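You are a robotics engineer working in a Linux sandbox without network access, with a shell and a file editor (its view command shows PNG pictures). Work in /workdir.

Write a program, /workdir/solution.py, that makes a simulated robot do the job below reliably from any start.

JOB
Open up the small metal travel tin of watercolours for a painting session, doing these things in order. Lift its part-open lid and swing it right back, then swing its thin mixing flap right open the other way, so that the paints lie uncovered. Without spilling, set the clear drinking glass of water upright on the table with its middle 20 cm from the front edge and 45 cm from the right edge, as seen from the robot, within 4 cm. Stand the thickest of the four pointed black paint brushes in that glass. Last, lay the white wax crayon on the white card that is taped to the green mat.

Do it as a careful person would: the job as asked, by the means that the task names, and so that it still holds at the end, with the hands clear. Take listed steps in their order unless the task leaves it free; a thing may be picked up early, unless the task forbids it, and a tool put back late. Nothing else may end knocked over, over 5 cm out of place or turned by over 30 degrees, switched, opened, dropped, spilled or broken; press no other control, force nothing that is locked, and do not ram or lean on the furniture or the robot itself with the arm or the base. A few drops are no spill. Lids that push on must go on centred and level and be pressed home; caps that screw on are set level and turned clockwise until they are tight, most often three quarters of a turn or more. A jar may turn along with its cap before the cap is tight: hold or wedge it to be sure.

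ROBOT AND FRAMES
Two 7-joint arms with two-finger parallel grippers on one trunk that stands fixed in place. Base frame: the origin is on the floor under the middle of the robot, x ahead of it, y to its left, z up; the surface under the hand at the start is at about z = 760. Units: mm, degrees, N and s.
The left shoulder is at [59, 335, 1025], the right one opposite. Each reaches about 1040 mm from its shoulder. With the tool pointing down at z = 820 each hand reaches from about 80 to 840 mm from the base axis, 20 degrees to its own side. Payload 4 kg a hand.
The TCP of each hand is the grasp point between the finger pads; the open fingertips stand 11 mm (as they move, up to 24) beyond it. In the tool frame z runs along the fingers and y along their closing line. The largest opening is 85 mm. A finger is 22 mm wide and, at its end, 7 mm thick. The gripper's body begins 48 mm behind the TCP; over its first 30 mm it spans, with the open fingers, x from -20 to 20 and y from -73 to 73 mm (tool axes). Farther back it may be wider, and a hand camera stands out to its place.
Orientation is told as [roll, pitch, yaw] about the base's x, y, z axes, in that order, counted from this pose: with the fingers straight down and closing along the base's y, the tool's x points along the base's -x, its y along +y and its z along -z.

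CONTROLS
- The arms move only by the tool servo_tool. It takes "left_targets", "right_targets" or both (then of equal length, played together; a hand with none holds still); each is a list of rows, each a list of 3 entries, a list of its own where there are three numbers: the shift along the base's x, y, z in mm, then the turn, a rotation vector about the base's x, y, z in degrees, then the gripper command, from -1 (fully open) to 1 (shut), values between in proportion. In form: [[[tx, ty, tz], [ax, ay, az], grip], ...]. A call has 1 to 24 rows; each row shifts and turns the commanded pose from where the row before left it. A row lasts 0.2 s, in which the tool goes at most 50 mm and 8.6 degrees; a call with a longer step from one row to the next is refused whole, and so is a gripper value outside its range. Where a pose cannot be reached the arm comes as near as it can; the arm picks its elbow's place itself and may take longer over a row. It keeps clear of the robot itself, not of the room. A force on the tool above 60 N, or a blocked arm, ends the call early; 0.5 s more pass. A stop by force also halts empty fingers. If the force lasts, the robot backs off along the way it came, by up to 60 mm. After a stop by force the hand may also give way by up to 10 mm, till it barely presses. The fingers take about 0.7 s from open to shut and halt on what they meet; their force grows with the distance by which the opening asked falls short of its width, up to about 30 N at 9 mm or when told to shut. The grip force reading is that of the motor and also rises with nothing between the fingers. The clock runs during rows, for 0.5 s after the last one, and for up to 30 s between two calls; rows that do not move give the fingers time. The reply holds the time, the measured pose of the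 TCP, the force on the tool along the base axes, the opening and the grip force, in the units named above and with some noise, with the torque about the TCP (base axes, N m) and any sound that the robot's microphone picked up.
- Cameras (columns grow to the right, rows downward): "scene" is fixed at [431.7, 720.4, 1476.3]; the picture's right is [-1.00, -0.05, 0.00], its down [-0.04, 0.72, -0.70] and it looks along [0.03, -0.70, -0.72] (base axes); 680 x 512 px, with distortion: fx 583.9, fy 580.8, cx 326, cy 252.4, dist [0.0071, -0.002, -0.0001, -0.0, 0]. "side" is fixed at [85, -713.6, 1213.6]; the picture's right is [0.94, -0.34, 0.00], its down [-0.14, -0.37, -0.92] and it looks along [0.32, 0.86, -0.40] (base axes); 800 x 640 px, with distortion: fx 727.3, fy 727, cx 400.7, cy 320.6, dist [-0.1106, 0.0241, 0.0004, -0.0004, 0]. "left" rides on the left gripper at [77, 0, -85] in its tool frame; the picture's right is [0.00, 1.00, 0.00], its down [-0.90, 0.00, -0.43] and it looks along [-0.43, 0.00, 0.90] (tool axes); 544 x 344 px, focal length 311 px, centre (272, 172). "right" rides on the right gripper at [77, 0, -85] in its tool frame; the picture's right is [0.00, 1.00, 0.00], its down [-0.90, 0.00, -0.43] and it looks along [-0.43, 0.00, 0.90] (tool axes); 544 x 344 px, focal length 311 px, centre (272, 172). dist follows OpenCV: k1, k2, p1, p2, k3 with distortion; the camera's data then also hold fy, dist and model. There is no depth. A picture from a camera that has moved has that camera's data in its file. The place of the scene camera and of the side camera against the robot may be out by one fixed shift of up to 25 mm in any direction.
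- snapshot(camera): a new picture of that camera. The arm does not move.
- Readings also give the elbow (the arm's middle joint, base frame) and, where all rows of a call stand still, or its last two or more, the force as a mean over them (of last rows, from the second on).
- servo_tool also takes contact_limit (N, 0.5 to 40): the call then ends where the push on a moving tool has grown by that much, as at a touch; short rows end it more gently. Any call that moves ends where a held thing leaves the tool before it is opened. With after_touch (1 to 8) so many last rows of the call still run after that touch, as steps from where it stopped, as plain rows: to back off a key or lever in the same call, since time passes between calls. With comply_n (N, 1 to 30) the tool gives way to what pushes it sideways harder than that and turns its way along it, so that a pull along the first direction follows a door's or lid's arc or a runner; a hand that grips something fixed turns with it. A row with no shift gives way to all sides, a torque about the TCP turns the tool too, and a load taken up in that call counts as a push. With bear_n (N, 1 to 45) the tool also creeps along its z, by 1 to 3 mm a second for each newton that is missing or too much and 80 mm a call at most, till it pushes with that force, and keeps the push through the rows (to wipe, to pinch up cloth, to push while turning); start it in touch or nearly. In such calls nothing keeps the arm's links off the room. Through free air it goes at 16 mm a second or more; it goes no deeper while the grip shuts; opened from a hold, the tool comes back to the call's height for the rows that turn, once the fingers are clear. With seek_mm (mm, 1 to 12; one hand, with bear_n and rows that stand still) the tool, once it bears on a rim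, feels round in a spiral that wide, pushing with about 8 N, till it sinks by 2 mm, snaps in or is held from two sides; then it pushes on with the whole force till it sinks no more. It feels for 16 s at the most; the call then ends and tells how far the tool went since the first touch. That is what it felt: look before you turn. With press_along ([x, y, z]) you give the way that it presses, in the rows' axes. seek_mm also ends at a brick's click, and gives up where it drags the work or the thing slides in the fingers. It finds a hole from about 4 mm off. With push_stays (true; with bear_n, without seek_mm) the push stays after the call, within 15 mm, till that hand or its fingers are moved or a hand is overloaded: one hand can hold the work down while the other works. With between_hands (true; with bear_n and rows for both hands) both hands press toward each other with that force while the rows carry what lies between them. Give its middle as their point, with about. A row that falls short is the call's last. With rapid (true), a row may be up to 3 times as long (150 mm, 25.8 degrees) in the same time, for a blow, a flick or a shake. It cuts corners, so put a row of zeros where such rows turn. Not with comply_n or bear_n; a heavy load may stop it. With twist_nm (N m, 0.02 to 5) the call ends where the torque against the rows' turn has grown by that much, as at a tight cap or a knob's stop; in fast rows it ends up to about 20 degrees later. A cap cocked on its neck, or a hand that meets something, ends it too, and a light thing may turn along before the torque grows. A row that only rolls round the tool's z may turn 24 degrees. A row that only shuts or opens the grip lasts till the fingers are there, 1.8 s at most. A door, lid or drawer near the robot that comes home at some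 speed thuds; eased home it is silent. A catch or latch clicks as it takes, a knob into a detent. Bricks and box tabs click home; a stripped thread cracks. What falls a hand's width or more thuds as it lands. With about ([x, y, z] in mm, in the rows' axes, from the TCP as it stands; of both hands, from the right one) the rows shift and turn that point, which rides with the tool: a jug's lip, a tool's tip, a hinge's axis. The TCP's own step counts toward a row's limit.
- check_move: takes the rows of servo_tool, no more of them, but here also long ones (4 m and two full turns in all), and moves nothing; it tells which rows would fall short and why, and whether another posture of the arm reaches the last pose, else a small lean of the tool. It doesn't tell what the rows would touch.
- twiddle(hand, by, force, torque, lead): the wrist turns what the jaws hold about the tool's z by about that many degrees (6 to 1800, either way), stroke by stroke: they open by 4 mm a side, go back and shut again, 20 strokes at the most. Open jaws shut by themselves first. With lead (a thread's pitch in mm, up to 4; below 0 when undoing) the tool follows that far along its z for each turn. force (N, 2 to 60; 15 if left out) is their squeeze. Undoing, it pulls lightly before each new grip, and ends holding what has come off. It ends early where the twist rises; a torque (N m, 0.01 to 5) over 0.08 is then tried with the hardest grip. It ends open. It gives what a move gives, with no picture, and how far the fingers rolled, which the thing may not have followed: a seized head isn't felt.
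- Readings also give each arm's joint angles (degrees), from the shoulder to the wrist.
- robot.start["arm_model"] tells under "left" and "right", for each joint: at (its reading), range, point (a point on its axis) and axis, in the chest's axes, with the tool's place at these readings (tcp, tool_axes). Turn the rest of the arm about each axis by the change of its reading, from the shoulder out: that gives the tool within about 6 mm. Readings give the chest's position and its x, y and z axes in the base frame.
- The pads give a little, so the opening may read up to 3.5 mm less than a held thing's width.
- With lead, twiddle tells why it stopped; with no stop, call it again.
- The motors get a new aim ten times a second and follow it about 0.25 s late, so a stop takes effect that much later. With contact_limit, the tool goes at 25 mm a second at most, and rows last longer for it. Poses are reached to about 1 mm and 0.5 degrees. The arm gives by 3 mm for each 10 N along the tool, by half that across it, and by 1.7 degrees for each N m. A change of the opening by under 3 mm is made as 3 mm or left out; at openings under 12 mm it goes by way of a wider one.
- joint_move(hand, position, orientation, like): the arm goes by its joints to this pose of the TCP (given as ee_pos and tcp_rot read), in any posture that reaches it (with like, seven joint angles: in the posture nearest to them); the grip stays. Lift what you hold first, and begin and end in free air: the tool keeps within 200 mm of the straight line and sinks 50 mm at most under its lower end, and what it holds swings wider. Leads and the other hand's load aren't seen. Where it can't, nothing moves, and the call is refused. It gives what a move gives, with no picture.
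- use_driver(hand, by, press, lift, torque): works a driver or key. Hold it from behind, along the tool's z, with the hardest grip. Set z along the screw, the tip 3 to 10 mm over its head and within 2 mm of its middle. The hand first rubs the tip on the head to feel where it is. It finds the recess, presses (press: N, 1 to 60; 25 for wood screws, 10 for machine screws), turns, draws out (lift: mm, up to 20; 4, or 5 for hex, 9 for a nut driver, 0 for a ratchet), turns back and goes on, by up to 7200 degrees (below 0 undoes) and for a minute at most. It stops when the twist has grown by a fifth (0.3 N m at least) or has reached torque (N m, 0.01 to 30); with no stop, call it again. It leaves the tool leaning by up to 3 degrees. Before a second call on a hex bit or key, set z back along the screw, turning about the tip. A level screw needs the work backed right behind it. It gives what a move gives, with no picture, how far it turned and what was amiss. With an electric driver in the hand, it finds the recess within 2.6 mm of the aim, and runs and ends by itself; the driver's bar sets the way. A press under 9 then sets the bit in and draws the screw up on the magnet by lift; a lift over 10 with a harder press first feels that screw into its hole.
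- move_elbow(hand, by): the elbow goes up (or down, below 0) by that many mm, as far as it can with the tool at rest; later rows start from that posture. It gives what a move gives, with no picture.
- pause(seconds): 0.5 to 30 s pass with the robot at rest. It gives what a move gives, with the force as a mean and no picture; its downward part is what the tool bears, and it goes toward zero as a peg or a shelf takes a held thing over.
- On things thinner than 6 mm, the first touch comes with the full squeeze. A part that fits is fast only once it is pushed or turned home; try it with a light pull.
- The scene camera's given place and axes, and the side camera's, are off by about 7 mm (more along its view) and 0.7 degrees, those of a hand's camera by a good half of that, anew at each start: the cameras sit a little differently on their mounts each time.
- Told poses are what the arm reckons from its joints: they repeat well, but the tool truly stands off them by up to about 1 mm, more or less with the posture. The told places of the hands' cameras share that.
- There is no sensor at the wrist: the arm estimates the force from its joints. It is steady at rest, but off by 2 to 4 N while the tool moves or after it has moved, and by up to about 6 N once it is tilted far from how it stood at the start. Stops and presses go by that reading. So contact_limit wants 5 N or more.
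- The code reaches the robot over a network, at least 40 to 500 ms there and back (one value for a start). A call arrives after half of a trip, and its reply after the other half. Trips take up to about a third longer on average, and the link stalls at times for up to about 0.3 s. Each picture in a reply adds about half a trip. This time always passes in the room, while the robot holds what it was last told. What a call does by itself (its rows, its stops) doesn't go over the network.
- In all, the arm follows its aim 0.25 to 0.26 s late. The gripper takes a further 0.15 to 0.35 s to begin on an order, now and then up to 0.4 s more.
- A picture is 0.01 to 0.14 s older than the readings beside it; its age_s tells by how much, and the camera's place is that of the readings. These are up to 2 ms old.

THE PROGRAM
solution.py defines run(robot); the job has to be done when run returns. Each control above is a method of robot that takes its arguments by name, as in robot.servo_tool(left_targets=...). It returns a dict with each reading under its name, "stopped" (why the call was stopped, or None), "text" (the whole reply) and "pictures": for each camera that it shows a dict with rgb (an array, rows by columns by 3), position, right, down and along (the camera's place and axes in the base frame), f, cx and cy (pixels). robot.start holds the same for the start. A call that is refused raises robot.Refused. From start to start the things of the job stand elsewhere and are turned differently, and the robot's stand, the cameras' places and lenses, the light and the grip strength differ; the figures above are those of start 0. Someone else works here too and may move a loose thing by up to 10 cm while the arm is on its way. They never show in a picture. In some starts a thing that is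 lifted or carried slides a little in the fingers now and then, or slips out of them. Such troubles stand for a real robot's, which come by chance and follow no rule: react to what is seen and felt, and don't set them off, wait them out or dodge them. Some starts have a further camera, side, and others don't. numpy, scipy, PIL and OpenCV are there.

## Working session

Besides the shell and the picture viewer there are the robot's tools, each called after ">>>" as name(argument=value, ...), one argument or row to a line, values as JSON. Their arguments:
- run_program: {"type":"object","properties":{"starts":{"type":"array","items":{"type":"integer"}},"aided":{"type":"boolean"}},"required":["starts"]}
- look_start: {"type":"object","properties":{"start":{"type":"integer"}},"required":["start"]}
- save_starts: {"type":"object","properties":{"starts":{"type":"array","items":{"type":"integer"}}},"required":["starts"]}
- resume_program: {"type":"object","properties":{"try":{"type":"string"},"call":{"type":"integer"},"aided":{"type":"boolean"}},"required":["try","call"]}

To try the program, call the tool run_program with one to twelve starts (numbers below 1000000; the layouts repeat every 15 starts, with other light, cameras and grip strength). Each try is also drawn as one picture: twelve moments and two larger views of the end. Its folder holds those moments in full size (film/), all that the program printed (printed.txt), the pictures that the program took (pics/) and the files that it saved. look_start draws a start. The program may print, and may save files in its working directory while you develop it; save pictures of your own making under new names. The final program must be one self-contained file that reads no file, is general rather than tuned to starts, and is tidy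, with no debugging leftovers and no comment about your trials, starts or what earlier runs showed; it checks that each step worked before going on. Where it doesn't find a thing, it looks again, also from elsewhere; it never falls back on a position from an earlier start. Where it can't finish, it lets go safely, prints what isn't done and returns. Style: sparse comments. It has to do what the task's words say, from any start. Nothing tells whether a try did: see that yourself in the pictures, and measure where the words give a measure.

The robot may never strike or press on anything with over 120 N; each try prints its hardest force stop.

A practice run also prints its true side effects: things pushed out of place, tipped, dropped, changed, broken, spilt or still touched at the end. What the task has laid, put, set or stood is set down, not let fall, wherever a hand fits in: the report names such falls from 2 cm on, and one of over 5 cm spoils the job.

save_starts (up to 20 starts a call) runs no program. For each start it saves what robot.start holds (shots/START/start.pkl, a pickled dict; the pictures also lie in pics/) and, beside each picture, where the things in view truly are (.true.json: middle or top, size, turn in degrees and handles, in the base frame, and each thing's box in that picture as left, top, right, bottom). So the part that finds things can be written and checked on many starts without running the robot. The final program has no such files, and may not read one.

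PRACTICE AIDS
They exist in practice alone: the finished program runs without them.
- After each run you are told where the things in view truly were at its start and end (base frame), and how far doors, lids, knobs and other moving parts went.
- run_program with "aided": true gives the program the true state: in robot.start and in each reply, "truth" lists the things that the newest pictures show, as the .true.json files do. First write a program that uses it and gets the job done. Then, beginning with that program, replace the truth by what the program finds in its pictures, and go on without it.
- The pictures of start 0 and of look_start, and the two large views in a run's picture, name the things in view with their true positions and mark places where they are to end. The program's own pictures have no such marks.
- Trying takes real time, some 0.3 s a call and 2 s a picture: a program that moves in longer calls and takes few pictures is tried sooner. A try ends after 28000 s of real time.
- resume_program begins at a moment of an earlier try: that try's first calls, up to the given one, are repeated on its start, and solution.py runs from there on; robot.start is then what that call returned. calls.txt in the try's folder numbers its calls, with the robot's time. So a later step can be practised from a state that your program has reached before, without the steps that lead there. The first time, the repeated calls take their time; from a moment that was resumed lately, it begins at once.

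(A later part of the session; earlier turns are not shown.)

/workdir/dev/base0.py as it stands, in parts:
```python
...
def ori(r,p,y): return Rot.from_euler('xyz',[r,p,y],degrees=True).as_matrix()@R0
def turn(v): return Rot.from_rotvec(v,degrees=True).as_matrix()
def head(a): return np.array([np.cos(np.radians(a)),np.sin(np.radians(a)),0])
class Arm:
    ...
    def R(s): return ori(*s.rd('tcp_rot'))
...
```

>>> run_program(
  starts=[0,1,2],
  aided=true,
)

```text
start 0: the program ran to its end; ended at 105 s after 77 calls; force stops 0; side effects: none; picture: runs/005_start0/film.png
truly, at the start (base frame, mm): watercolour tin lid middle [711.0, 61.0, 809.0], turned to 70.0 degrees (shut 0.0, open 180.0); mixing flap middle [649.0, 73.0, 804.0], turned to 85.0 degrees (shut 0.0, open 180.0); brush glass middle [381.0, -238.0, 806.0], turned 127.0 degrees; front of the craft table top [405.0, 250.0, 760.0], turned -90.0 degrees; thick paint brush middle [304.0, -29.0, 766.0], turned -87.0 degrees; brush glass top [381.0, -238.0, 772.0], turned 127.0 degrees; white wax crayon middle [472.0, 290.0, 764.0], turned -120.0 degrees; watercolour card middle [747.0, 296.0, 764.0], turned -76.0 degrees; roll of paper tape middle [595.0, -260.0, 766.0], turned -90.0 degrees; brown paint pan middle [655.0, 23.0, 766.0], turned -101.0 degrees; dark indigo paint pan middle [658.0, 39.0, 766.0], turned -101.0 degrees; dark green paint pan middle [690.0, 18.0, 766.0], turned -101.0 degrees; red paint pan middle [693.0, 38.0, 766.0], turned -101.0 degrees; crimson paint pan middle [673.0, 117.0, 766.0], turned -101.0 degrees; dark violet paint pan middle [669.0, 96.0, 766.0], turned -101.0 degrees; heat tool switch middle [719.0, -353.0, 815.0], slid to 0.0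 (shut 0.0, open 12.0)
truly, at the end (base frame, mm): watercolour tin lid middle [711.0, 61.0, 809.0], turned to 70.0 degrees (shut 0.0, open 180.0); mixing flap middle [649.0, 73.0, 804.0], turned to 85.0 degrees (shut 0.0, open 180.0); brush glass middle [470.0, -51.0, 806.0], turned 127.0 degrees; front of the craft table top [405.0, 250.0, 760.0], turned -90.0 degrees; thick paint brush middle [498.0, -75.0, 862.0], turned 140.0 degrees; brush glass top [470.0, -51.0, 772.0], turned 127.0 degrees; white wax crayon middle [545.0, 207.0, 764.0], turned -120.0 degrees; watercolour card middle [746.0, 296.0, 764.0], turned -76.0 degrees; bottom-edge tape strip middle [679.0, 280.0, 764.0], turned -76.0 degrees; large craft mat middle [743.0, 287.0, 761.0], turned -88.0 degrees; small craft mat middle [749.0, 296.0, 762.0], turned -76.0 degrees; left-edge tape strip middle [735.0, 349.0, 764.0], turned -167.0 degrees; right-edge tape strip middle [761.0, 243.0, 764.0], turned -166.0 degrees; top-edge tape strip middle [814.0, 312.0, 764.0], turned -76.0 degrees; thin paint brush middle [692.0, 465.0, 764.0], turned 7.0 degrees; crimson paint pan middle [673.0, 117.0, 766.0], turned -101.0 degrees
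truly, parts that move: watercolour tin lid turns from 0 (shut) to 180 (open) degrees: 70 at the start, 70 to 70 on the way, 70 at the end; mixing flap turns from 0 (shut) to 180 (open) degrees: 85 at the start, 85 to 85 on the way, 85 at the end; heat tool switch slides from 0 (shut) to 12 (open) mm: 0 at the start, 0 to 0 on the way, 0 at the end
 q [ 21  39 -32 124 152  39  34] 
   TRUTH thick paint brush [498.0, -75.0, 862.0] 140.0 53 [769.0, 955.0]
  75.9 left [462.6 -45.6 936.4] [463.3 -45.1 936. ] [0.3, -53.9, -40.2] F [1.1, -1.8, -1.0] w 29.5 0.0 q [ 19  30 -34 131 149  37  33] 
  77.3 left [463.3  14.9 996. ] [462.7  13.9 996.1] [0.3, -53.9, -40.2] F [0.2, -1.7, -1.5] w 29.5 0.1 q [  2  16 -41 133 158  21  28] 
   TRUTH thick paint brush [498.0, -75.0, 862.0] 140.0 53 [769.0, 955.0]
  81.5 left [ 450  250 1000] [ 450.8  250.3 1000.1] [-0.1, -0.2, -0.1] F [0.0, -1.7, -0.2] w 29.5 0.0 q [ 45  17  44  99 167 -68   3] 
   TRUTH white wax crayon [472.0, 290.0, 764.0] -120.0 0 [760.0, 768.0]
  84.4 left [472. 290. 960.] [471.9 289.9 958.6] [0.0, 0.0, 60.3] F [-1.3, -1.8, -0.5] w 29.5 0.0 q [ 46  27  58 101 155 -66 -40] 
   TRUTH white wax crayon [472.0, 290.0, 764.0] -120.0 0 [760.0, 768.0]
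  86.2 left [472. 290. 860.] [472.2 289.6 860.4] [0.1, 0.1, 60.1] F [-0.7, 0.9, 0.3] w 29.5 0.1 q [ 40  35  51 110 145 -52 -32] 
   TRUTH white wax crayon [472.0, 290.0, 764.0] -120.0 0 [760.0, 768.0]
  87.7 left [472. 290. 820.] [471.6 290.7 819.9] [0.1, 0.0, 59.7] F [-0.8, 0.5, 1.5] w 29.5 0.2 q [ 37  39  47 112 141 -47 -27] 
   TRUTH white wax crayon [472.0, 290.0, 764.0] -120.0 0 [760.0, 768.0]
  90.2 left [472. 290. 786.] [472.8 289.7 786.1] [0.0, 0.0, 59.6] F [-0.2, -1.3, 0.3] w 29.5 0.1 q [ 35  43  43 113 136 -42 -24] 
  91.5 left jaws [472.6 289.8 786. ] [0.0, 0.0, 59.7] F [-0.3, -1.1, 0.7] w 0.0 24.4 q [ 35  43  43 113 136 -42 -24] 
  92.7 left still [472.6 289.7 786. ] [0.0, 0.0, 59.7] F [-0.3, -1.2, 0.5] w 0.0 24.1 q [ 35  43  43 113 136 -42 -24] 
  94.4 left [472.6 289.7 826. ] [472.7 289.6 826.8] [0.0, 0.0, 59.6] F [-1.5, -1.6, -1.1] w 0.0 24.0 q [ 38  38  48 111 141 -48 -28] 
   TRUTH white wax crayon [545.0, 207.0, 764.0] -120.0 32 [759.0, 770.0]
  97.2 left [727. 296. 824.] [726.8 296.3 823.2] [0.1, 0.1, 90.1] F [-2.0, -0.8, 0.2] w 0.0 23.7 q [ 19  67  51  48 134 -81 -73] 
   TRUTH white wax crayon [545.0, 207.0, 764.0] -120.0 32 [759.0, 770.0]
 100.9 left [727. 296. 787.] [727.  296.  788.1] [-0.3, 0.0, 90.1] F [-1.2, -0.2, 1.3] w 0.0 19.6 q [ 20  69  51  50 132 -77 -72] 
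 102.4 left jaws [726.9 296.  788. ] [-0.3, -0.1, 90.1] F [-0.9, -0.6, 0.4] w 30.0 0.0 q [ 20  69  51  50 132 -77 -72] 
 104.4 left [666.9 296.  888. ] [666.6 295.5 888.1] [-0.4, 0.0, 90.0] F [-0.4, -0.2, -1.2] w 30.0 0.1 q [ 26  56  55  64 137 -79 -68] 
   TRUTH white wax crayon [545.0, 207.0, 764.0] -120.0 32 [759.0, 770.0]

start 1: the program ran to its end; ended at 105 s after 77 calls; force stops 0; side effects: none; picture: runs/005_start1/film.png
truly, at the start (base frame, mm): watercolour tin lid middle [761.0, 61.0, 809.0], turned to 70.0 degrees (shut 0.0, open 180.0); mixing flap middle [699.0, 73.0, 804.0], turned to 85.0 degrees (shut 0.0, open 180.0); brush glass middle [571.0, -16.0, 806.0], turned 78.0 degrees; front of the craft table top [455.0, 250.0, 760.0], turned -90.0 degrees; thick paint brush middle [555.0, 217.0, 766.0], turned -104.0 degrees; brush glass top [571.0, -16.0, 772.0], turned 78.0 degrees; white wax crayon middle [418.0, 159.0, 764.0], turned -9.0 degrees; watercolour card middle [797.0, 296.0, 764.0], turned -76.0 degrees; roll of paper tape middle [645.0, -260.0, 766.0], turned -90.0 degrees; colour swatch card middle [430.0, -350.0, 760.0], turned -90.0 degrees; brown paint pan middle [705.0, 23.0, 766.0], turned -101.0 degrees; bottom-edge tape strip middle [729.0, 280.0, 764.0], turned -76.0 degrees; dark indigo paint pan middle [708.0, 39.0, 766.0], turned -101.0 degrees; heat tool switch middle [769.0, -353.0, 815.0], slid to 0.0 (shut 0.0, open 12.0); dark green paint pan middle [740.0, 18.0, 766.0], turned -101.0 degrees; pink paint pan middle [711.0, 55.0, 766.0], turned -101.0 degrees
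truly, at the end (base frame, mm): watercolour tin lid middle [761.0, 61.0, 809.0], turned to 70.0 degrees (shut 0.0, open 180.0); mixing flap middle [699.0, 73.0, 804.0], turned to 85.0 degrees (shut 0.0, open 180.0); brush glass middle [521.0, -49.0, 806.0], turned 78.0 degrees; front of the craft table top [455.0, 250.0, 760.0], turned -90.0 degrees; thick paint brush middle [548.0, -74.0, 862.0], turned 140.0 degrees; brush glass top [521.0, -49.0, 772.0], turned 78.0 degrees; white wax crayon middle [777.0, 295.0, 768.0], turned -90.0 degrees; watercolour card middle [798.0, 296.0, 764.0], turned -76.0 degrees; bottom-edge tape strip middle [730.0, 280.0, 764.0], turned -76.0 degrees; large craft mat middle [793.0, 287.0, 761.0], turned -88.0 degrees; small craft mat middle [800.0, 295.0, 762.0], turned -76.0 degrees; left-edge tape strip middle [787.0, 349.0, 764.0], turned -166.0 degrees; right-edge tape strip middle [812.0, 243.0, 764.0], turned -166.0 degrees; top-edge tape strip middle [865.0, 312.0, 764.0], turned -76.0 degrees; thin paint brush middle [742.0, 465.0, 764.0], turned 7.0 degrees; crimson paint pan middle [723.0, 117.0, 766.0], turned -101.0 degrees
truly, parts that move: watercolour tin lid turns from 0 (shut) to 180 (open) degrees: 70 at the start, 70 to 70 on the way, 70 at the end; mixing flap turns from 0 (shut) to 180 (open) degrees: 85 at the start, 85 to 85 on the way, 85 at the end; heat tool switch slides from 0 (shut) to 12 (open) mm: 0 at the start, 0 to 0 on the way, 0 at the end
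 thick paint brush [548.0, -74.0, 862.0] 140.0 53 [769.0, 955.0]
  72.6 left [514.1 -43.8 936.3] [513.9 -43.  937.2] [-0.3, -53.7, -39.7] F [-0.4, 0.6, -0.4] w 29.7 0.0 q [ 64  30  35 126  30 -31 144] 
  73.9 left [513.9  17.  997.2] [514.2  17.  997.2] [-0.1, -53.8, -39.9] F [-1.7, -0.7, -2.5] w 29.7 0.2 q [ 55  17  31 128  46 -24 138] 
   TRUTH thick paint brush [548.0, -74.0, 862.0] 140.0 53 [769.0, 955.0]
  78.7 left [ 450  250 1000] [450.5 249.1 999.8] [0.0, 0.0, -0.2] F [-2.4, -3.3, -0.8] w 29.7 0.1 q [ 56  22  61  99 160 -71  10] 
   TRUTH white wax crayon [418.0, 159.0, 764.0] -9.0 0 [760.0, 768.0]
  84.5 left [418. 159. 960.] [416.4 158.1 958.7] [-0.1, 0.0, 171.3] F [-2.2, 0.9, -1.1] w 29.7 0.1 q [  77   55  104  105  127  -92 -139] 
   TRUTH white wax crayon [418.0, 159.0, 764.0] -9.0 0 [760.0, 768.0]
  86.2 left [418. 159. 860.] [418.7 160.  859.4] [-0.1, -0.1, 171.1] F [-0.9, 0.4, -0.8] w 29.7 0.0 q [  74   63   95  113  117  -84 -133] 
   TRUTH white wax crayon [418.0, 159.0, 764.0] -9.0 0 [760.0, 768.0]
  87.4 left [418. 159. 820.] [417.8 158.1 820. ] [0.0, -0.1, 171.0] F [1.3, 1.1, -0.4] w 29.7 0.1 q [  74   67   91  115  112  -81 -131] 
   TRUTH white wax crayon [418.0, 159.0, 764.0] -9.0 0 [760.0, 768.0]
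  89.8 left [418. 159. 786.] [417.7 159.2 786.3] [0.0, 0.0, 171.0] F [-0.5, 0.0, -1.3] w 29.7 0.1 q [  73   70   87  117  107  -79 -129] 
  91.3 left jaws [417.7 159.2 786.3] [0.0, 0.0, 170.5] F [-0.4, -0.8, 0.7] w 8.5 35.5 q [  73   70   87  117  107  -79 -128] 
  92.4 left still [417.7 159.3 786.3] [0.0, 0.0, 170.5] F [-0.5, -0.8, 0.6] w 8.5 35.7 q [  73   70   87  117  107  -79 -128] 
  94.3 left [417.7 159.3 826.3] [417.6 158.8 826.2] [0.0, 0.0, 170.5] F [-1.7, -0.8, -0.2] w 8.5 35.7 q [  74   66   92  115  112  -81 -130] 
   TRUTH white wax crayon [418.0, 158.0, 804.0] -10.0 3 [799.0, 808.0]
  97.9 left [777. 296. 824.] [776.8 296.1 823.5] [0.5, -0.1, 90.0] F [0.0, 1.0, -1.1] w 8.5 35.8 q [ 10  78  69  18 114 -96 -84] 
   TRUTH white wax crayon [776.0, 295.0, 802.0] -90.0 3 [797.0, 806.0]
 101.5 left [777. 296. 787.] [777.2 296.7 790. ] [0.3, -0.2, 90.1] F [-2.4, -0.1, 1.4] w 8.5 35.4 q [ 12  80  69  22 113 -92 -82] 
 102.8 left jaws [776.6 295.2 787.2] [0.3, -0.2, 90.1] F [-1.2, 1.2, 0.5] w 30.4 0.1 q [ 13  80  69  23 113 -92 -81] 
 104.7 left [716.6 295.2 887.2] [716.8 295.2 886.7] [0.2, -0.2, 90.1] F [-1.3, 0.6, -2.4] w 30.4 0.0 q [ 23  67  73  46 118 -94 -69] 
   TRUTH white wax crayon [777.0, 295.0, 768.0] -90.0 2 [764.0, 773.0]

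start 2: the program ran to its end; ended at 109 s after 78 calls; force stops 0; side effects: none; picture: runs/005_start2/film.png
truly, at the start (base frame, mm): watercolour tin lid middle [711.0, 11.0, 809.0], turned to 70.0 degrees (shut 0.0, open 180.0); mixing flap middle [649.0, 23.0, 804.0], turned to 85.0 degrees (shut 0.0, open 180.0); brush glass middle [481.0, -194.0, 806.0], turned -167.0 degrees; front of the craft table top [405.0, 200.0, 760.0], turned -90.0 degrees; thick paint brush middle [445.0, 244.0, 766.0], turned -8.0 degrees; brush glass top [481.0, -194.0, 772.0], turned -167.0 degrees; white wax crayon middle [459.0, 39.0, 764.0], turned -144.0 degrees; watercolour card middle [747.0, 246.0, 764.0], turned -76.0 degrees; bottom-edge tape strip middle [679.0, 230.0, 764.0], turned -76.0 degrees; crimson paint pan middle [673.0, 67.0, 766.0], turned -101.0 degrees; dark violet paint pan middle [669.0, 46.0, 766.0], turned -101.0 degrees; large craft mat middle [743.0, 237.0, 761.0], turned -88.0 degrees; left-edge tape strip middle [736.0, 299.0, 764.0], turned -167.0 degrees; orange pan of yellow paint middle [665.0, 27.0, 766.0], turned -101.0 degrees; small craft mat middle [749.0, 246.0, 762.0], turned -76.0 degrees; teal paint pan middle [707.0, 59.0, 766.0], turned -101.0 degrees
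truly, at the end (base frame, mm): watercolour tin lid middle [711.0, 11.0, 809.0], turned to 70.0 degrees (shut 0.0, open 180.0); mixing flap middle [649.0, 23.0, 804.0], turned to 85.0 degrees (shut 0.0, open 180.0); brush glass middle [470.0, -99.0, 806.0], turned -167.0 degrees; front of the craft table top [405.0, 200.0, 760.0], turned -90.0 degrees; thick paint brush middle [498.0, -123.0, 861.0], turned 140.0 degrees; brush glass top [470.0, -99.0, 772.0], turned -167.0 degrees; white wax crayon middle [549.0, -33.0, 764.0], turned -145.0 degrees; watercolour card middle [748.0, 246.0, 764.0], turned -76.0 degrees; bottom-edge tape strip middle [680.0, 230.0, 764.0], turned -76.0 degrees; large craft mat middle [743.0, 237.0, 761.0], turned -88.0 degrees; small craft mat middle [750.0, 246.0, 762.0], turned -76.0 degrees; left-edge tape strip middle [737.0, 299.0, 764.0], turned -166.0 degrees; right-edge tape strip middle [762.0, 193.0, 764.0], turned -166.0 degrees; top-edge tape strip middle [815.0, 262.0, 764.0], turned -76.0 degrees; thin paint brush middle [692.0, 415.0, 764.0], turned 7.0 degrees; crimson paint pan middle [673.0, 67.0, 766.0], turned -101.0 degrees
truly, parts that move: watercolour tin lid turns from 0 (shut) to 180 (open) degrees: 70 at the start, 70 to 70 on the way, 70 at the end; mixing flap turns from 0 (shut) to 180 (open) degrees: 85 at the start, 85 to 85 on the way, 85 at the end; heat tool switch slides from 0 (shut) to 12 (open) mm: 0 at the start, 0 to 0 on the way, 0 at the end
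1 q [ 21  44 -42 117 139  42  50] 
   TRUTH thick paint brush [498.0, -123.0, 861.0] 140.0 53 [768.0, 955.0]
  77.1 left [463.4 -92.6 937. ] [462.9 -92.6 937. ] [0.0, -54.0, -40.0] F [2.5, -1.2, -2.9] w 30.4 0.2 q [ 19  36 -45 124 135  42  48] 
  78.4 left [462.9 -32.6 997. ] [462.8 -31.9 997. ] [0.0, -54.1, -40.0] F [1.0, -1.5, -1.0] w 30.4 0.1 q [  5  22 -48 128 135  26  48] 
   TRUTH thick paint brush [498.0, -123.0, 861.0] 140.0 53 [768.0, 955.0]
  83.0 left [ 450  250 1000] [ 449.6  248.3 1000.8] [-0.5, 0.1, -0.1] F [1.1, -1.6, 1.0] w 30.4 0.0 q [-29  24 -57  96  21  71 147] 
   TRUTH white wax crayon [459.0, 39.0, 764.0] -144.0 0 [760.0, 768.0]
  85.4 left [459.  39. 960.] [459.7  39.2 959.1] [0.5, -0.1, 36.1] F [-0.8, 0.2, -0.6] w 30.4 0.2 q [ 12  36 -41  82  24  71  88] 
   TRUTH white wax crayon [459.0, 39.0, 764.0] -144.0 0 [760.0, 768.0]
  87.2 left [459.  39. 860.] [459.3  39.6 859.7] [0.3, 0.3, 36.2] F [1.1, -0.2, 1.0] w 30.4 0.0 q [ 14  42 -37  91  29  57  84] 
   TRUTH white wax crayon [459.0, 39.0, 764.0] -144.0 0 [760.0, 768.0]
  88.7 left [459.  39. 820.] [459.   38.6 820. ] [-0.3, -0.1, 36.1] F [0.4, -0.1, 0.8] w 30.4 0.0 q [ 15  45 -35  94  32  51  82] 
   TRUTH white wax crayon [533.0, -12.0, 764.0] -145.0 57 [759.0, 770.0]
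  93.8 left [533. -12. 786.] [532.9 -11.1 786.6] [-0.3, -0.1, 36.2] F [0.8, -0.7, 0.2] w 30.4 0.0 q [ 19  57 -33  74  32  58  86] 
  95.1 left jaws [532.9 -10.9 786.7] [-0.3, -0.1, 36.2] F [0.8, -0.8, 0.4] w 0.0 35.2 q [ 19  57 -33  74  32  58  86] 
  96.2 left still [532.9 -10.9 786.6] [-0.3, -0.1, 36.2] F [0.9, -0.7, 0.3] w 0.0 35.8 q [ 19  57 -33  74  33  58  86] 
  98.0 left [532.9 -10.9 826.6] [533.1 -10.7 826.9] [-0.4, -0.1, 36.2] F [1.3, -0.8, 1.0] w 0.0 35.2 q [ 19  54 -34  73  31  62  88] 
   TRUTH white wax crayon [549.0, -33.0, 764.0] -145.0 30 [758.0, 770.0]
 101.1 left [727. 246. 824.] [727.  246.1 822.9] [0.5, 0.1, 89.7] F [0.6, -0.6, -0.5] w 0.0 35.5 q [  0  64 -23  43  21  76  74] 
   TRUTH white wax crayon [549.0, -33.0, 764.0] -145.0 30 [758.0, 770.0]
 104.6 left [727. 246. 787.] [727.5 246.2 787.2] [0.3, -0.1, 89.6] F [1.3, -1.2, 0.5] w 0.0 33.9 q [  0  66 -22  45  21  72  74] 
 106.2 left jaws [727.4 246.2 787.2] [0.3, -0.1, 89.6] F [1.1, -0.6, 0.0] w 29.9 0.0 q [  0  66 -22  45  21  72  74] 
 108.2 left [667.4 246.2 887.2] [667.2 246.5 887.8] [0.1, -0.1, 89.7] F [1.1, -0.6, -0.6] w 29.9 0.1 q [ -2  51 -24  60  19  73  71] 
   TRUTH white wax crayon [549.0, -33.0, 764.0] -145.0 30 [758.0, 770.0]
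```

```bash
cd /workdir; head -n 52 runs/005_start0/printed.txt | cut -c1-200 | sed 's/  */ /g'; for s in 1 2; do grep -E "TRUTH (brush glass|thick)|stopped" runs/005_start$s/printed.txt | uniq | cut -c10-200; done
```

```text
 2.3 left [ 380 450 1100] [ 379.2 450.9 1099.7] [-0.3, 0.2, 30.1] F [-0.5, -0.9, 0.1] w 85.3 0.0 q [-48 6 -30 92 2 84 168] 
 TRUTH brush glass [381.0, -238.0, 806.0] 127.0 0 [760.0, 852.0]
 4.4 right [ 381. -238. 960.] [ 380.6 -238.4 960.3] [0.0, 0.0, -30.2] F [-1.1, -0.6, 1.3] w 85.3 0.1 q [-12 12 -32 112 8 58 126] 
 TRUTH brush glass [381.0, -238.0, 806.0] 127.0 0 [760.0, 852.0]
 6.4 right [ 381. -238. 900.] [ 381.6 -237.7 899.1] [-0.2, 0.2, -29.9] F [-0.9, 0.0, 2.2] w 85.3 0.1 q [ -8 18 -30 118 13 46 121] 
 TRUTH brush glass [381.0, -238.0, 806.0] 127.0 0 [760.0, 852.0]
 7.9 right [ 381. -238. 875.] [ 381.3 -238. 875.7] [0.0, -0.3, -30.0] F [-1.2, 0.0, 1.4] w 85.3 0.0 q [ -7 21 -29 121 15 41 118] 
 TRUTH brush glass [381.0, -238.0, 806.0] 127.0 0 [760.0, 852.0]
 9.2 right [ 381. -238. 875.] [ 381.2 -238.2 874.9] [0.1, -0.3, -30.0] F [-0.7, -0.2, 1.5] w 85.3 0.0 q [ -7 21 -29 121 16 41 118] 
 11.6 right [ 381. -238. 838.] [ 380.4 -238.2 838.3] [0.1, -0.2, -30.0] F [-2.0, -0.2, 0.1] w 85.3 0.1 q [ -4 26 -26 124 20 34 114] 
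 TRUTH brush glass [381.0, -238.0, 806.0] 127.0 0 [760.0, 852.0]
 13.8 right jaws [ 380.7 -238. 838.7] [0.3, 0.1, -30.0] F [-2.0, -0.1, 3.7] w 78.0 29.8 q [ -5 26 -26 124 19 34 114] 
 14.9 right still [ 380.7 -238. 838.7] [0.3, 0.1, -30.0] F [-1.9, -0.1, 3.7] w 78.0 28.3 q [ -5 26 -26 124 19 34 114] 
 16.3 right [ 381. -238. 856.] [ 381.2 -238.6 855.6] [0.4, 0.0, -30.0] F [0.3, -0.3, -2.9] w 78.0 29.6 q [ -6 23 -28 123 18 38 116] 
 17.4 right still [ 381.1 -238.3 855.5] [0.4, 0.1, -30.0] F [0.4, -0.2, -3.0] w 78.0 29.2 q [ -6 24 -28 123 18 38 116] 
 TRUTH brush glass [381.0, -239.0, 823.0] 127.0 0 [777.0, 869.0]
 20.4 right [ 425.5 -144. 856. ] [ 424.7 -143.8 856.4] [0.3, 0.1, -29.9] F [-0.2, 0.3, -3.7] w 78.0 29.5 q [ 8 31 -27 109 19 44 105] 
 21.5 right still [ 424.7 -143.7 856.3] [0.4, 0.1, -30.0] F [-0.3, 0.6, -3.6] w 78.0 29.0 q [ 8 31 -27 109 19 44 105] 
 TRUTH brush glass [425.0, -144.0, 824.0] 127.0 0 [778.0, 870.0]
 24.4 right [470. -50. 856.] [469.8 -50.2 855.7] [0.3, 0.1, -29.9] F [-1.2, -0.6, -4.1] w 78.0 29.2 q [ 19 39 -25 92 19 53 100] 
 25.6 right still [470.1 -50.1 856.1] [0.4, 0.1, -30.0] F [-1.2, -0.8, -3.9] w 78.0 29.4 q [ 19 39 -25 92 19 53 100] 
 TRUTH brush glass [470.0, -51.0, 823.0] 127.0 0 [777.0, 869.0]
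 28.7 right [470. -50. 835.] [470.1 -50.2 838.7] [0.3, 0.1, -30.0] F [-0.7, 1.8, -1.2] w 78.0 28.8 q [ 19 41 -24 93 20 50 99] {'stopped in row 9 (right hand)': "the force on the tool changed by 
 29.8 right still [470.1 -50.2 838.7] [0.4, 0.1, -30.0] F [-0.9, 1.7, -1.5] w 78.0 29.3 q [ 19 41 -24 93 20 50 99] 
 TRUTH brush glass [470.0, -51.0, 806.0] 127.0 0 [760.0, 852.0]
 31.6 right jaws [470.2 -50.1 838.9] [0.4, 0.1, -30.0] F [-0.9, 1.7, 1.1] w 85.3 0.0 q [ 19 41 -24 93 20 50 99] 
 34.3 right [470. -50. 950.] [469.4 -49.9 949.5] [0.4, 0.1, -29.9] F [-1.7, 0.2, 0.1] w 85.3 0.1 q [ 17 33 -28 84 16 67 103] 
 TRUTH brush glass [470.0, -51.0, 806.0] 127.0 0 [760.0, 852.0]
 38.4 right [ 380 -450 1100] [ 382. -449.7 1099.8] [0.3, 0.1, -30.0] F [-1.2, 1.2, 1.0] w 85.3 0.1 q [-36 5 -16 92 1 84 169] 
 40.1 left jaws [ 379.6 450. 1099.5] [0.0, 0.0, 30.0] F [0.5, -1.0, 0.1] w 29.5 0.1 q [-48 5 -30 92 3 84 168] 
 TRUTH thick paint brush [304.0, -29.0, 766.0] -87.0 0 [759.0, 772.0]
 44.1 left [302.5 -1. 960. ] [302.5 -1.2 960.4] [0.1, -0.3, 92.8] F [-0.7, -0.2, -0.6] w 29.5 0.0 q [ 40 20 -19 99 7 62 26] 
 TRUTH thick paint brush [304.0, -29.0, 766.0] -87.0 0 [759.0, 772.0]
 46.0 left [302.5 -1. 860. ] [ 3.031e+02 -7.000e-01 8.598e+02] [-0.3, 0.1, 93.2] F [-2.4, -0.3, 0.8] w 29.5 0.1 q [ 42 29 -17 109 12 44 22] 
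 TRUTH thick paint brush [304.0, -29.0, 766.0] -87.0 0 [759.0, 772.0]
 47.3 left [302.5 -1. 820. ] [301.7 -1.9 820.4] [0.2, 0.1, 93.0] F [-1.4, 0.2, -0.8] w 29.5 0.0 q [ 43 33 -15 111 13 38 21] 
 TRUTH thick paint brush [304.0, -29.0, 766.0] -87.0 0 [759.0, 772.0]
 49.8 left [302.5 -1. 786. ] [303.6 -0.9 786. ] [0.2, 0.1, 93.0] F [-0.3, 0.1, 0.4] w 29.5 0.0 q [ 44 37 -14 112 15 32 19] 
 51.3 left jaws [303.6 -0.8 786.2] [0.2, 0.1, 93.0] F [-0.2, 0.1, 0.5] w 10.8 30.2 q [ 44 37 -14 112 15 32 19] 
 52.5 left still [303.5 -0.8 786.2] [0.2, 0.1, 93.0] F [-0.3, 0.1, 0.7] w 10.8 29.2 q [ 44 37 -14 112 15 32 19] 
 54.0 left [ 3.035e+02 -8.000e-01 8.162e+02] [303.3 -1.1 816.5] [0.2, 0.1, 93.0] F [-0.9, -0.1, -1.1] w 10.8 29.9 q [ 42 34 -15 111 14 37 20] 
 TRUTH thick paint brush [304.0, -29.0, 796.0] -88.0 0 [790.0, 802.0]
 56.0 left [303.3 -1.1 966.5] [ 3.025e+02 -2.000e-01 9.655e+02] [0.2, 0.1, 93.0] F [-0.9, -0.6, -0.9] w 10.8 30.0 q [ 38 20 -20 99 7 62 26] 
 60.7 left [ 3.025e+02 -2.000e-01 9.655e+02] [ 3.029e+02 -7.000e-01 9.661e+02] [-0.1, 0.1, -30.0] F [-1.2, -0.5, 0.3] w 10.8 29.3 q [ 19 26 -49 98 21 65 136] 
 TRUTH thick paint brush [279.0, 14.0, 945.0] 150.0 0 [940.0, 951.0]
 65.1 left [ 500.9 -76.9 1016.2] [ 500.9 -76.9 1016.6] [0.0, -64.9, -40.1] F [-0.4, -0.7, -2.5] w 10.8 29.4 q [ 17 27 -36 126 154 38 31] 
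 TRUTH thick paint brush [506.0, -81.0, 982.0] 139.0 65 [877.0, 1086.0]
 68.6 left [485.6 -64.1 926.2] [485.9 -63.8 926.4] [-0.1, -65.2, -39.7] F [0.3, -1.0, -0.5] w 10.8 29.6 q [ 20 42 -35 133 162 60 27] 
 TRUTH thick paint brush [491.0, -68.0, 892.0] 139.0 65 [787.0, 996.0]
 71.5 left [500.3 -76.5 901. ] [499.7 -76.9 901.2] [-0.3, -54.2, -39.7] F [-0.8, 0.4, 0.9] w 10.8 30.7 q [ 21 39 -32 124 152 39 34] 
 TRUTH thick paint brush [500.0, -77.0, 866.0] 140.0 54 [771.0, 961.0]
 73.6 left jaws [499.8 -76.8 901.1] [-0.3, -54.2, -39.7] F [-0.6, 0.2, -0.2] w 29.5 0.1 q [ 21 39 -32 124 152 39 34] 
brush glass [571.0, -16.0, 806.0] 78.0 0 [760.0, 852.0]
brush glass [571.0, -15.0, 824.0] 78.0 0 [777.0, 870.0]
brush glass [546.0, -32.0, 824.0] 78.0 0 [778.0, 870.0]
brush glass [520.0, -50.0, 824.0] 78.0 0 [778.0, 870.0]
ght [520. -50. 835.] [520.3 -49.8 838.2] [-0.1, -0.1, -30.1] F [-0.1, -1.1, -0.6] w 78.4 35.4 q [ 15  47 -30  83  26  57  99] {'stopped in row 9 (right hand)': "the force on the tool changed 
brush glass [521.0, -49.0, 806.0] 78.0 0 [760.0, 852.0]
thick paint brush [555.0, 217.0, 766.0] -104.0 0 [759.0, 772.0]
thick paint brush [556.0, 217.0, 796.0] -105.0 0 [790.0, 802.0]
thick paint brush [539.0, 258.0, 946.0] 149.0 0 [940.0, 952.0]
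thick paint brush [557.0, -81.0, 983.0] 139.0 65 [878.0, 1088.0]
thick paint brush [541.0, -67.0, 892.0] 139.0 65 [787.0, 997.0]
thick paint brush [551.0, -76.0, 868.0] 139.0 54 [773.0, 963.0]
thick paint brush [548.0, -74.0, 862.0] 140.0 53 [769.0, 955.0]
brush glass [481.0, -194.0, 806.0] -167.0 0 [760.0, 852.0]
brush glass [480.0, -193.0, 823.0] -167.0 0 [777.0, 869.0]
brush glass [475.0, -146.0, 824.0] -167.0 0 [777.0, 870.0]
brush glass [470.0, -99.0, 824.0] -167.0 0 [778.0, 870.0]
ght [ 470. -100.  835.] [470.7 -99.8 838.5] [-0.1, -0.2, -30.2] F [-1.9, 0.0, -2.0] w 79.3 43.5 q [  2  44 -44  97  37  54  89] {'stopped in row 9 (right hand)': "the force on the tool change
brush glass [470.0, -99.0, 806.0] -167.0 0 [760.0, 852.0]
thick paint brush [445.0, 244.0, 766.0] -8.0 0 [759.0, 772.0]
thick paint brush [445.0, 244.0, 795.0] -8.0 0 [789.0, 801.0]
thick paint brush [392.0, 262.0, 945.0] 150.0 1 [938.0, 951.0]
thick paint brush [504.0, -129.0, 981.0] 139.0 65 [876.0, 1086.0]
thick paint brush [489.0, -117.0, 890.0] 139.0 65 [785.0, 995.0]
thick paint brush [500.0, -124.0, 866.0] 140.0 54 [771.0, 961.0]
thick paint brush [498.0, -123.0, 861.0] 140.0 53 [768.0, 955.0]
```

View /workdir/runs/005_start2/film.png

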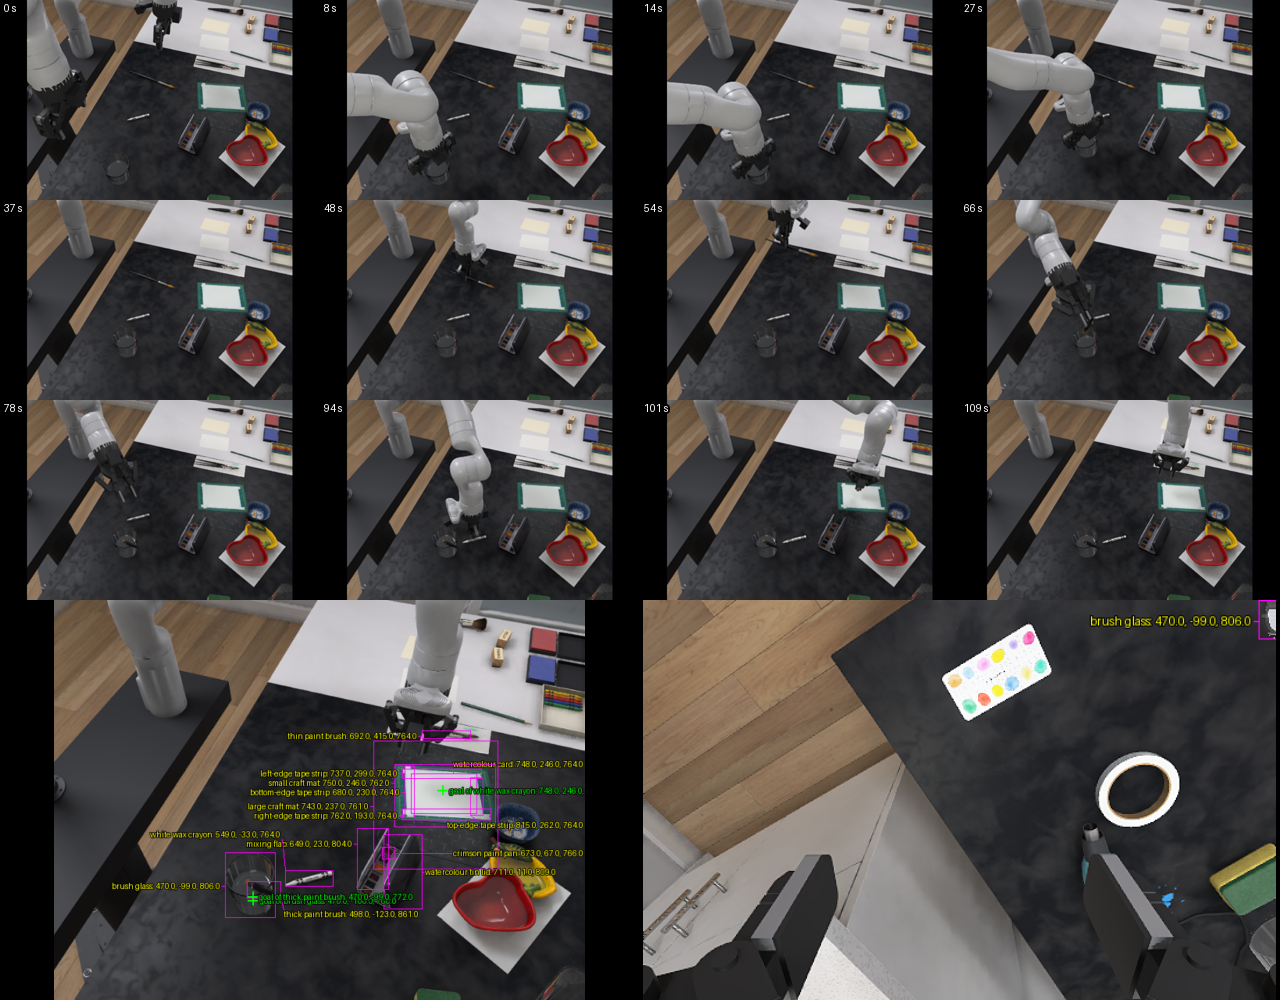

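```bash
cd /workdir; cat > dev/kin.py <<'E'
import numpy as np,pickle
from scipy.spatial.transform import Rotation as Rot
exec(open('dev/base0.py').read())
M=pickle.load(open('shots/0/start.pkl','rb'))['arm_model']
def fk(h,q):
    m=M[h];R=np.eye(3);t=np.zeros(3);P=[];A=[]
    for p,a,d in zip(np.array(m['point']),np.array(m['axis']),np.array(q)-m['at']):
        P.append(R@p+t);A.append(R@a);Q=turn(a*d);t=R@(p-Q@p)+t;R=R@Q
    return R@m['tcp']+t+[0,0,1025],R@np.array(m['tool_axes']).T,np.array(P)+[0,0,1025],np.array(A)
def ik(h,q,p,R,q3=-33):
    q=np.array(q,float)
    for i in range(30):
        x,Q,P,A=fk(h,q)
        J=np.vstack([np.cross(A,x-P).T/300,A.T,[[0,0,.05,0,0,0,0]]])
        e=np.r_[(p-x)/300,Rot.from_matrix(R@Q.T).as_rotvec(),.05*np.radians(q3-q[2])]
        q+=np.clip(np.degrees(np.linalg.solve(J.T@J+1e-4*np.eye(7),J.T@e)),-10,10)
    return q,np.linalg.norm(p-x),P[3]
if __name__=='__main__':
  for h,azs in (('left',(10,40,180,210,230,250,270)),('right',(-20,-40,-60,-80,-110,-140))):
    for g in ([420,-100,0],[520,-50,0],[520,-150,0]):
      for az in azs:
        q=M[h]['at'];g=np.array(g,float);p=g+40*head(az)
        for f in np.linspace(0,1,15): q,e,el=ik(h,q,p+[0,0,1000],ori(0,0,az*f))
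        q0=q;m6=999
        for f in np.linspace(0,1,12): q,e,el=ik(h,q,p+[0,0,1015],ori(0,-62*f,az));m6=min(m6,abs(q[5]))
        q1=q;e1=e
        for f in np.linspace(0,1,6): q,e,el=ik(h,q,p+[0,0,1015-115*f],ori(0,-62+8*f,az));m6=min(m6,abs(q[5]))
        print(h,g[:2],az,'q7v',int(q0[6]),q1.astype(int),q.astype(int),'min6',int(m6),'err',int(e1),int(e))
E
python3 dev/kin.py
```

```text
left [ 420. -100.] 10 q7v 110 [ 54  41 -33  93  84  85  50] [ 51  49 -33  95  86  78  42] min6 73 err 0 0
left [ 420. -100.] 40 q7v 80 [ 58  54 -33  64  75 110  50] [ 55  59 -33  70  70  99  40] min6 85 err 0 0
left [ 420. -100.] 180 q7v -67 [ 40  81 -33  -6 -25 145 -70] [ 43  95 -33 -27 -12 148 -60] min6 82 err 61 0
left [ 420. -100.] 210 q7v -97 [ 16  59 -33  52 -29  96 -68] [ 17  63 -33  60 -20  83 -62] min6 83 err 0 0
left [ 420. -100.] 230 q7v -117 [  9  49 -33  74 -38  73 -68] [ 11  56 -33  79 -30  61 -65] min6 61 err 0 0
left [ 420. -100.] 250 q7v -136 [  5  41 -33  93 -53  52 -63] [  8  49 -33  96 -48  40 -60] min6 40 err 0 0
left [ 420. -100.] 270 q7v -155 [  5  33 -33 108 -81  34 -50] [  9  44 -33 110 -87  23 -37] min6 23 err 0 0
left [520. -50.] 10 q7v 122 [ 40  40 -33  95  91  76  54] [ 38  49 -33  96  93  70  47] min6 66 err 0 0
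left [520. -50.] 40 q7v 92 [ 46  53 -33  66  80 103  55] [ 44  59 -33  71  77  93  47] min6 89 err 0 0
left [520. -50.] 180 q7v -55 [ 44  84 -32  -9  16 146 -40] [ 44  84 -32  -9  16 146 -40] min6 85 err 45 89
left [520. -50.] 210 q7v -86 [ 17  73 -33  18 -26 119 -74] [ 15  73 -33  34 -15 102 -63] min6 88 err 0 0
left [520. -50.] 230 q7v -105 [  6  59 -33  53 -32  88 -72] [  6  63 -33  59 -23  76 -68] min6 76 err 0 0
left [520. -50.] 250 q7v -124 [  0  49 -33  76 -42  64 -71] [  1  56 -33  79 -34  53 -68] min6 53 err 0 0
left [520. -50.] 270 q7v -143 [ -2  40 -33  94 -60  42 -64] [  0  49 -33  96 -56  31 -61] min6 31 err 0 0
left [ 520. -150.] 10 q7v 131 [ 83 104 -33 -76  87  84 152] [ 80 112 -33 -78  77  88 149] min6 84 err 0 0
left [ 520. -150.] 40 q7v 92 [ 58  67 -33  33  87 109  71] [ 54  70 -33  41  79 100  60] min6 100 err 0 0
left [ 520. -150.] 180 q7v -58 [ 44  66 -38   0  22 121 -51] [ 44  66 -37   0  22 121 -51] min6 97 err 83 79
left [ 520. -150.] 210 q7v -87 [ 34  70 -32  -1 -27 117 -86] [ 32  86 -33  -1 -16 117 -75] min6 103 err 163 100
left [ 520. -150.] 230 q7v -104 [ 17  65 -33  38 -31  88 -81] [ 17  69 -33  45 -23  77 -76] min6 77 err 0 0
left [ 520. -150.] 250 q7v -118 [  41  101  -33  -68  -35  124 -125] [  43  110  -33  -70  -27  124 -116] min6 113 err 0 0
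left [ 520. -150.] 270 q7v -132 [  47  106  -33  -87  -24  120 -136] [  49  115  -33  -88  -20  119 -130] min6 111 err 0 0
right [ 420. -100.] -20 q7v 118 [ 40  25 -33 121  81  78  36] [ 37  38 -33 124  88  73  23] min6 59 err 0 0
right [ 420. -100.] -40 q7v 99 [ 41  34 -33 106  69  93  35] [ 39  43 -33 111  72  83  24] min6 70 err 0 0
right [ 420. -100.] -60 q7v 80 [ 40  41 -33  91  60 107  31] [ 37  49 -33  97  61  93  21] min6 72 err 0 0
right [ 420. -100.] -80 q7v 61 [ 37  48 -33  76  53 119  25] [ 35  54 -33  84  51 103  16] min6 71 err 0 0
right [ 420. -100.] -110 q7v 30 [ 32  57 -33  57  39 133  11] [ 29  60 -33  67  37 114   4] min6 70 err 0 0
right [ 420. -100.] -140 q7v -1 [ 24  61 -33  47  18 138 -12] [ 21  64 -33  59  21 117 -13] min6 70 err 0 0
right [520. -50.] -20 q7v 118 [ 33  35 -33 104  88  77  48] [ 31  45 -33 106  92  72  39] min6 65 err 0 0
right [520. -50.] -40 q7v 98 [ 37  43 -33  87  78  95  47] [ 34  51 -33  91  78  85  39] min6 78 err 0 0
right [520. -50.] -60 q7v 79 [ 38  52 -33  68  72 111  46] [ 36  58 -33  74  68  99  37] min6 82 err 0 0
right [520. -50.] -80 q7v 58 [ 39  61 -33  46  69 126  45] [ 36  65 -33  56  61 112  33] min6 80 err 0 0
right [520. -50.] -110 q7v 27 [ 45  82 -31  -6  82 154  61] [ 48  95 -33 -26  86 142  69] min6 79 err 52 0
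right [520. -50.] -140 q7v -4 [ 44  87 -28  -7  54 161  24] [ 42  87 -32  -7  54 161  24] min6 78 err 41 85
right [ 520. -150.] -20 q7v 127 [ 22  27 -33 119  93  69  43] [ 20  40 -33 121 101  66  32] min6 53 err 0 0
right [ 520. -150.] -40 q7v 108 [ 27  35 -33 104  79  86  43] [ 24  45 -33 107  83  78  33] min6 69 err 0 0
right [ 520. -150.] -60 q7v 89 [ 28  43 -33  87  71 102  41] [ 25  50 -33  92  70  90  32] min6 78 err 0 0
right [ 520. -150.] -80 q7v 69 [ 28  51 -33  70  64 116  38] [ 25  57 -33  76  61 102  28] min6 77 err 0 0
right [ 520. -150.] -110 q7v 39 [ 26  63 -33  42  57 136  31] [ 23  66 -33  53  49 119  19] min6 75 err 0 0
right [ 520. -150.] -140 q7v 7 [ 24  76 -33  10  52 155  22] [ 18  73 -33  35  34 130   2] min6 74 err 0 0
```

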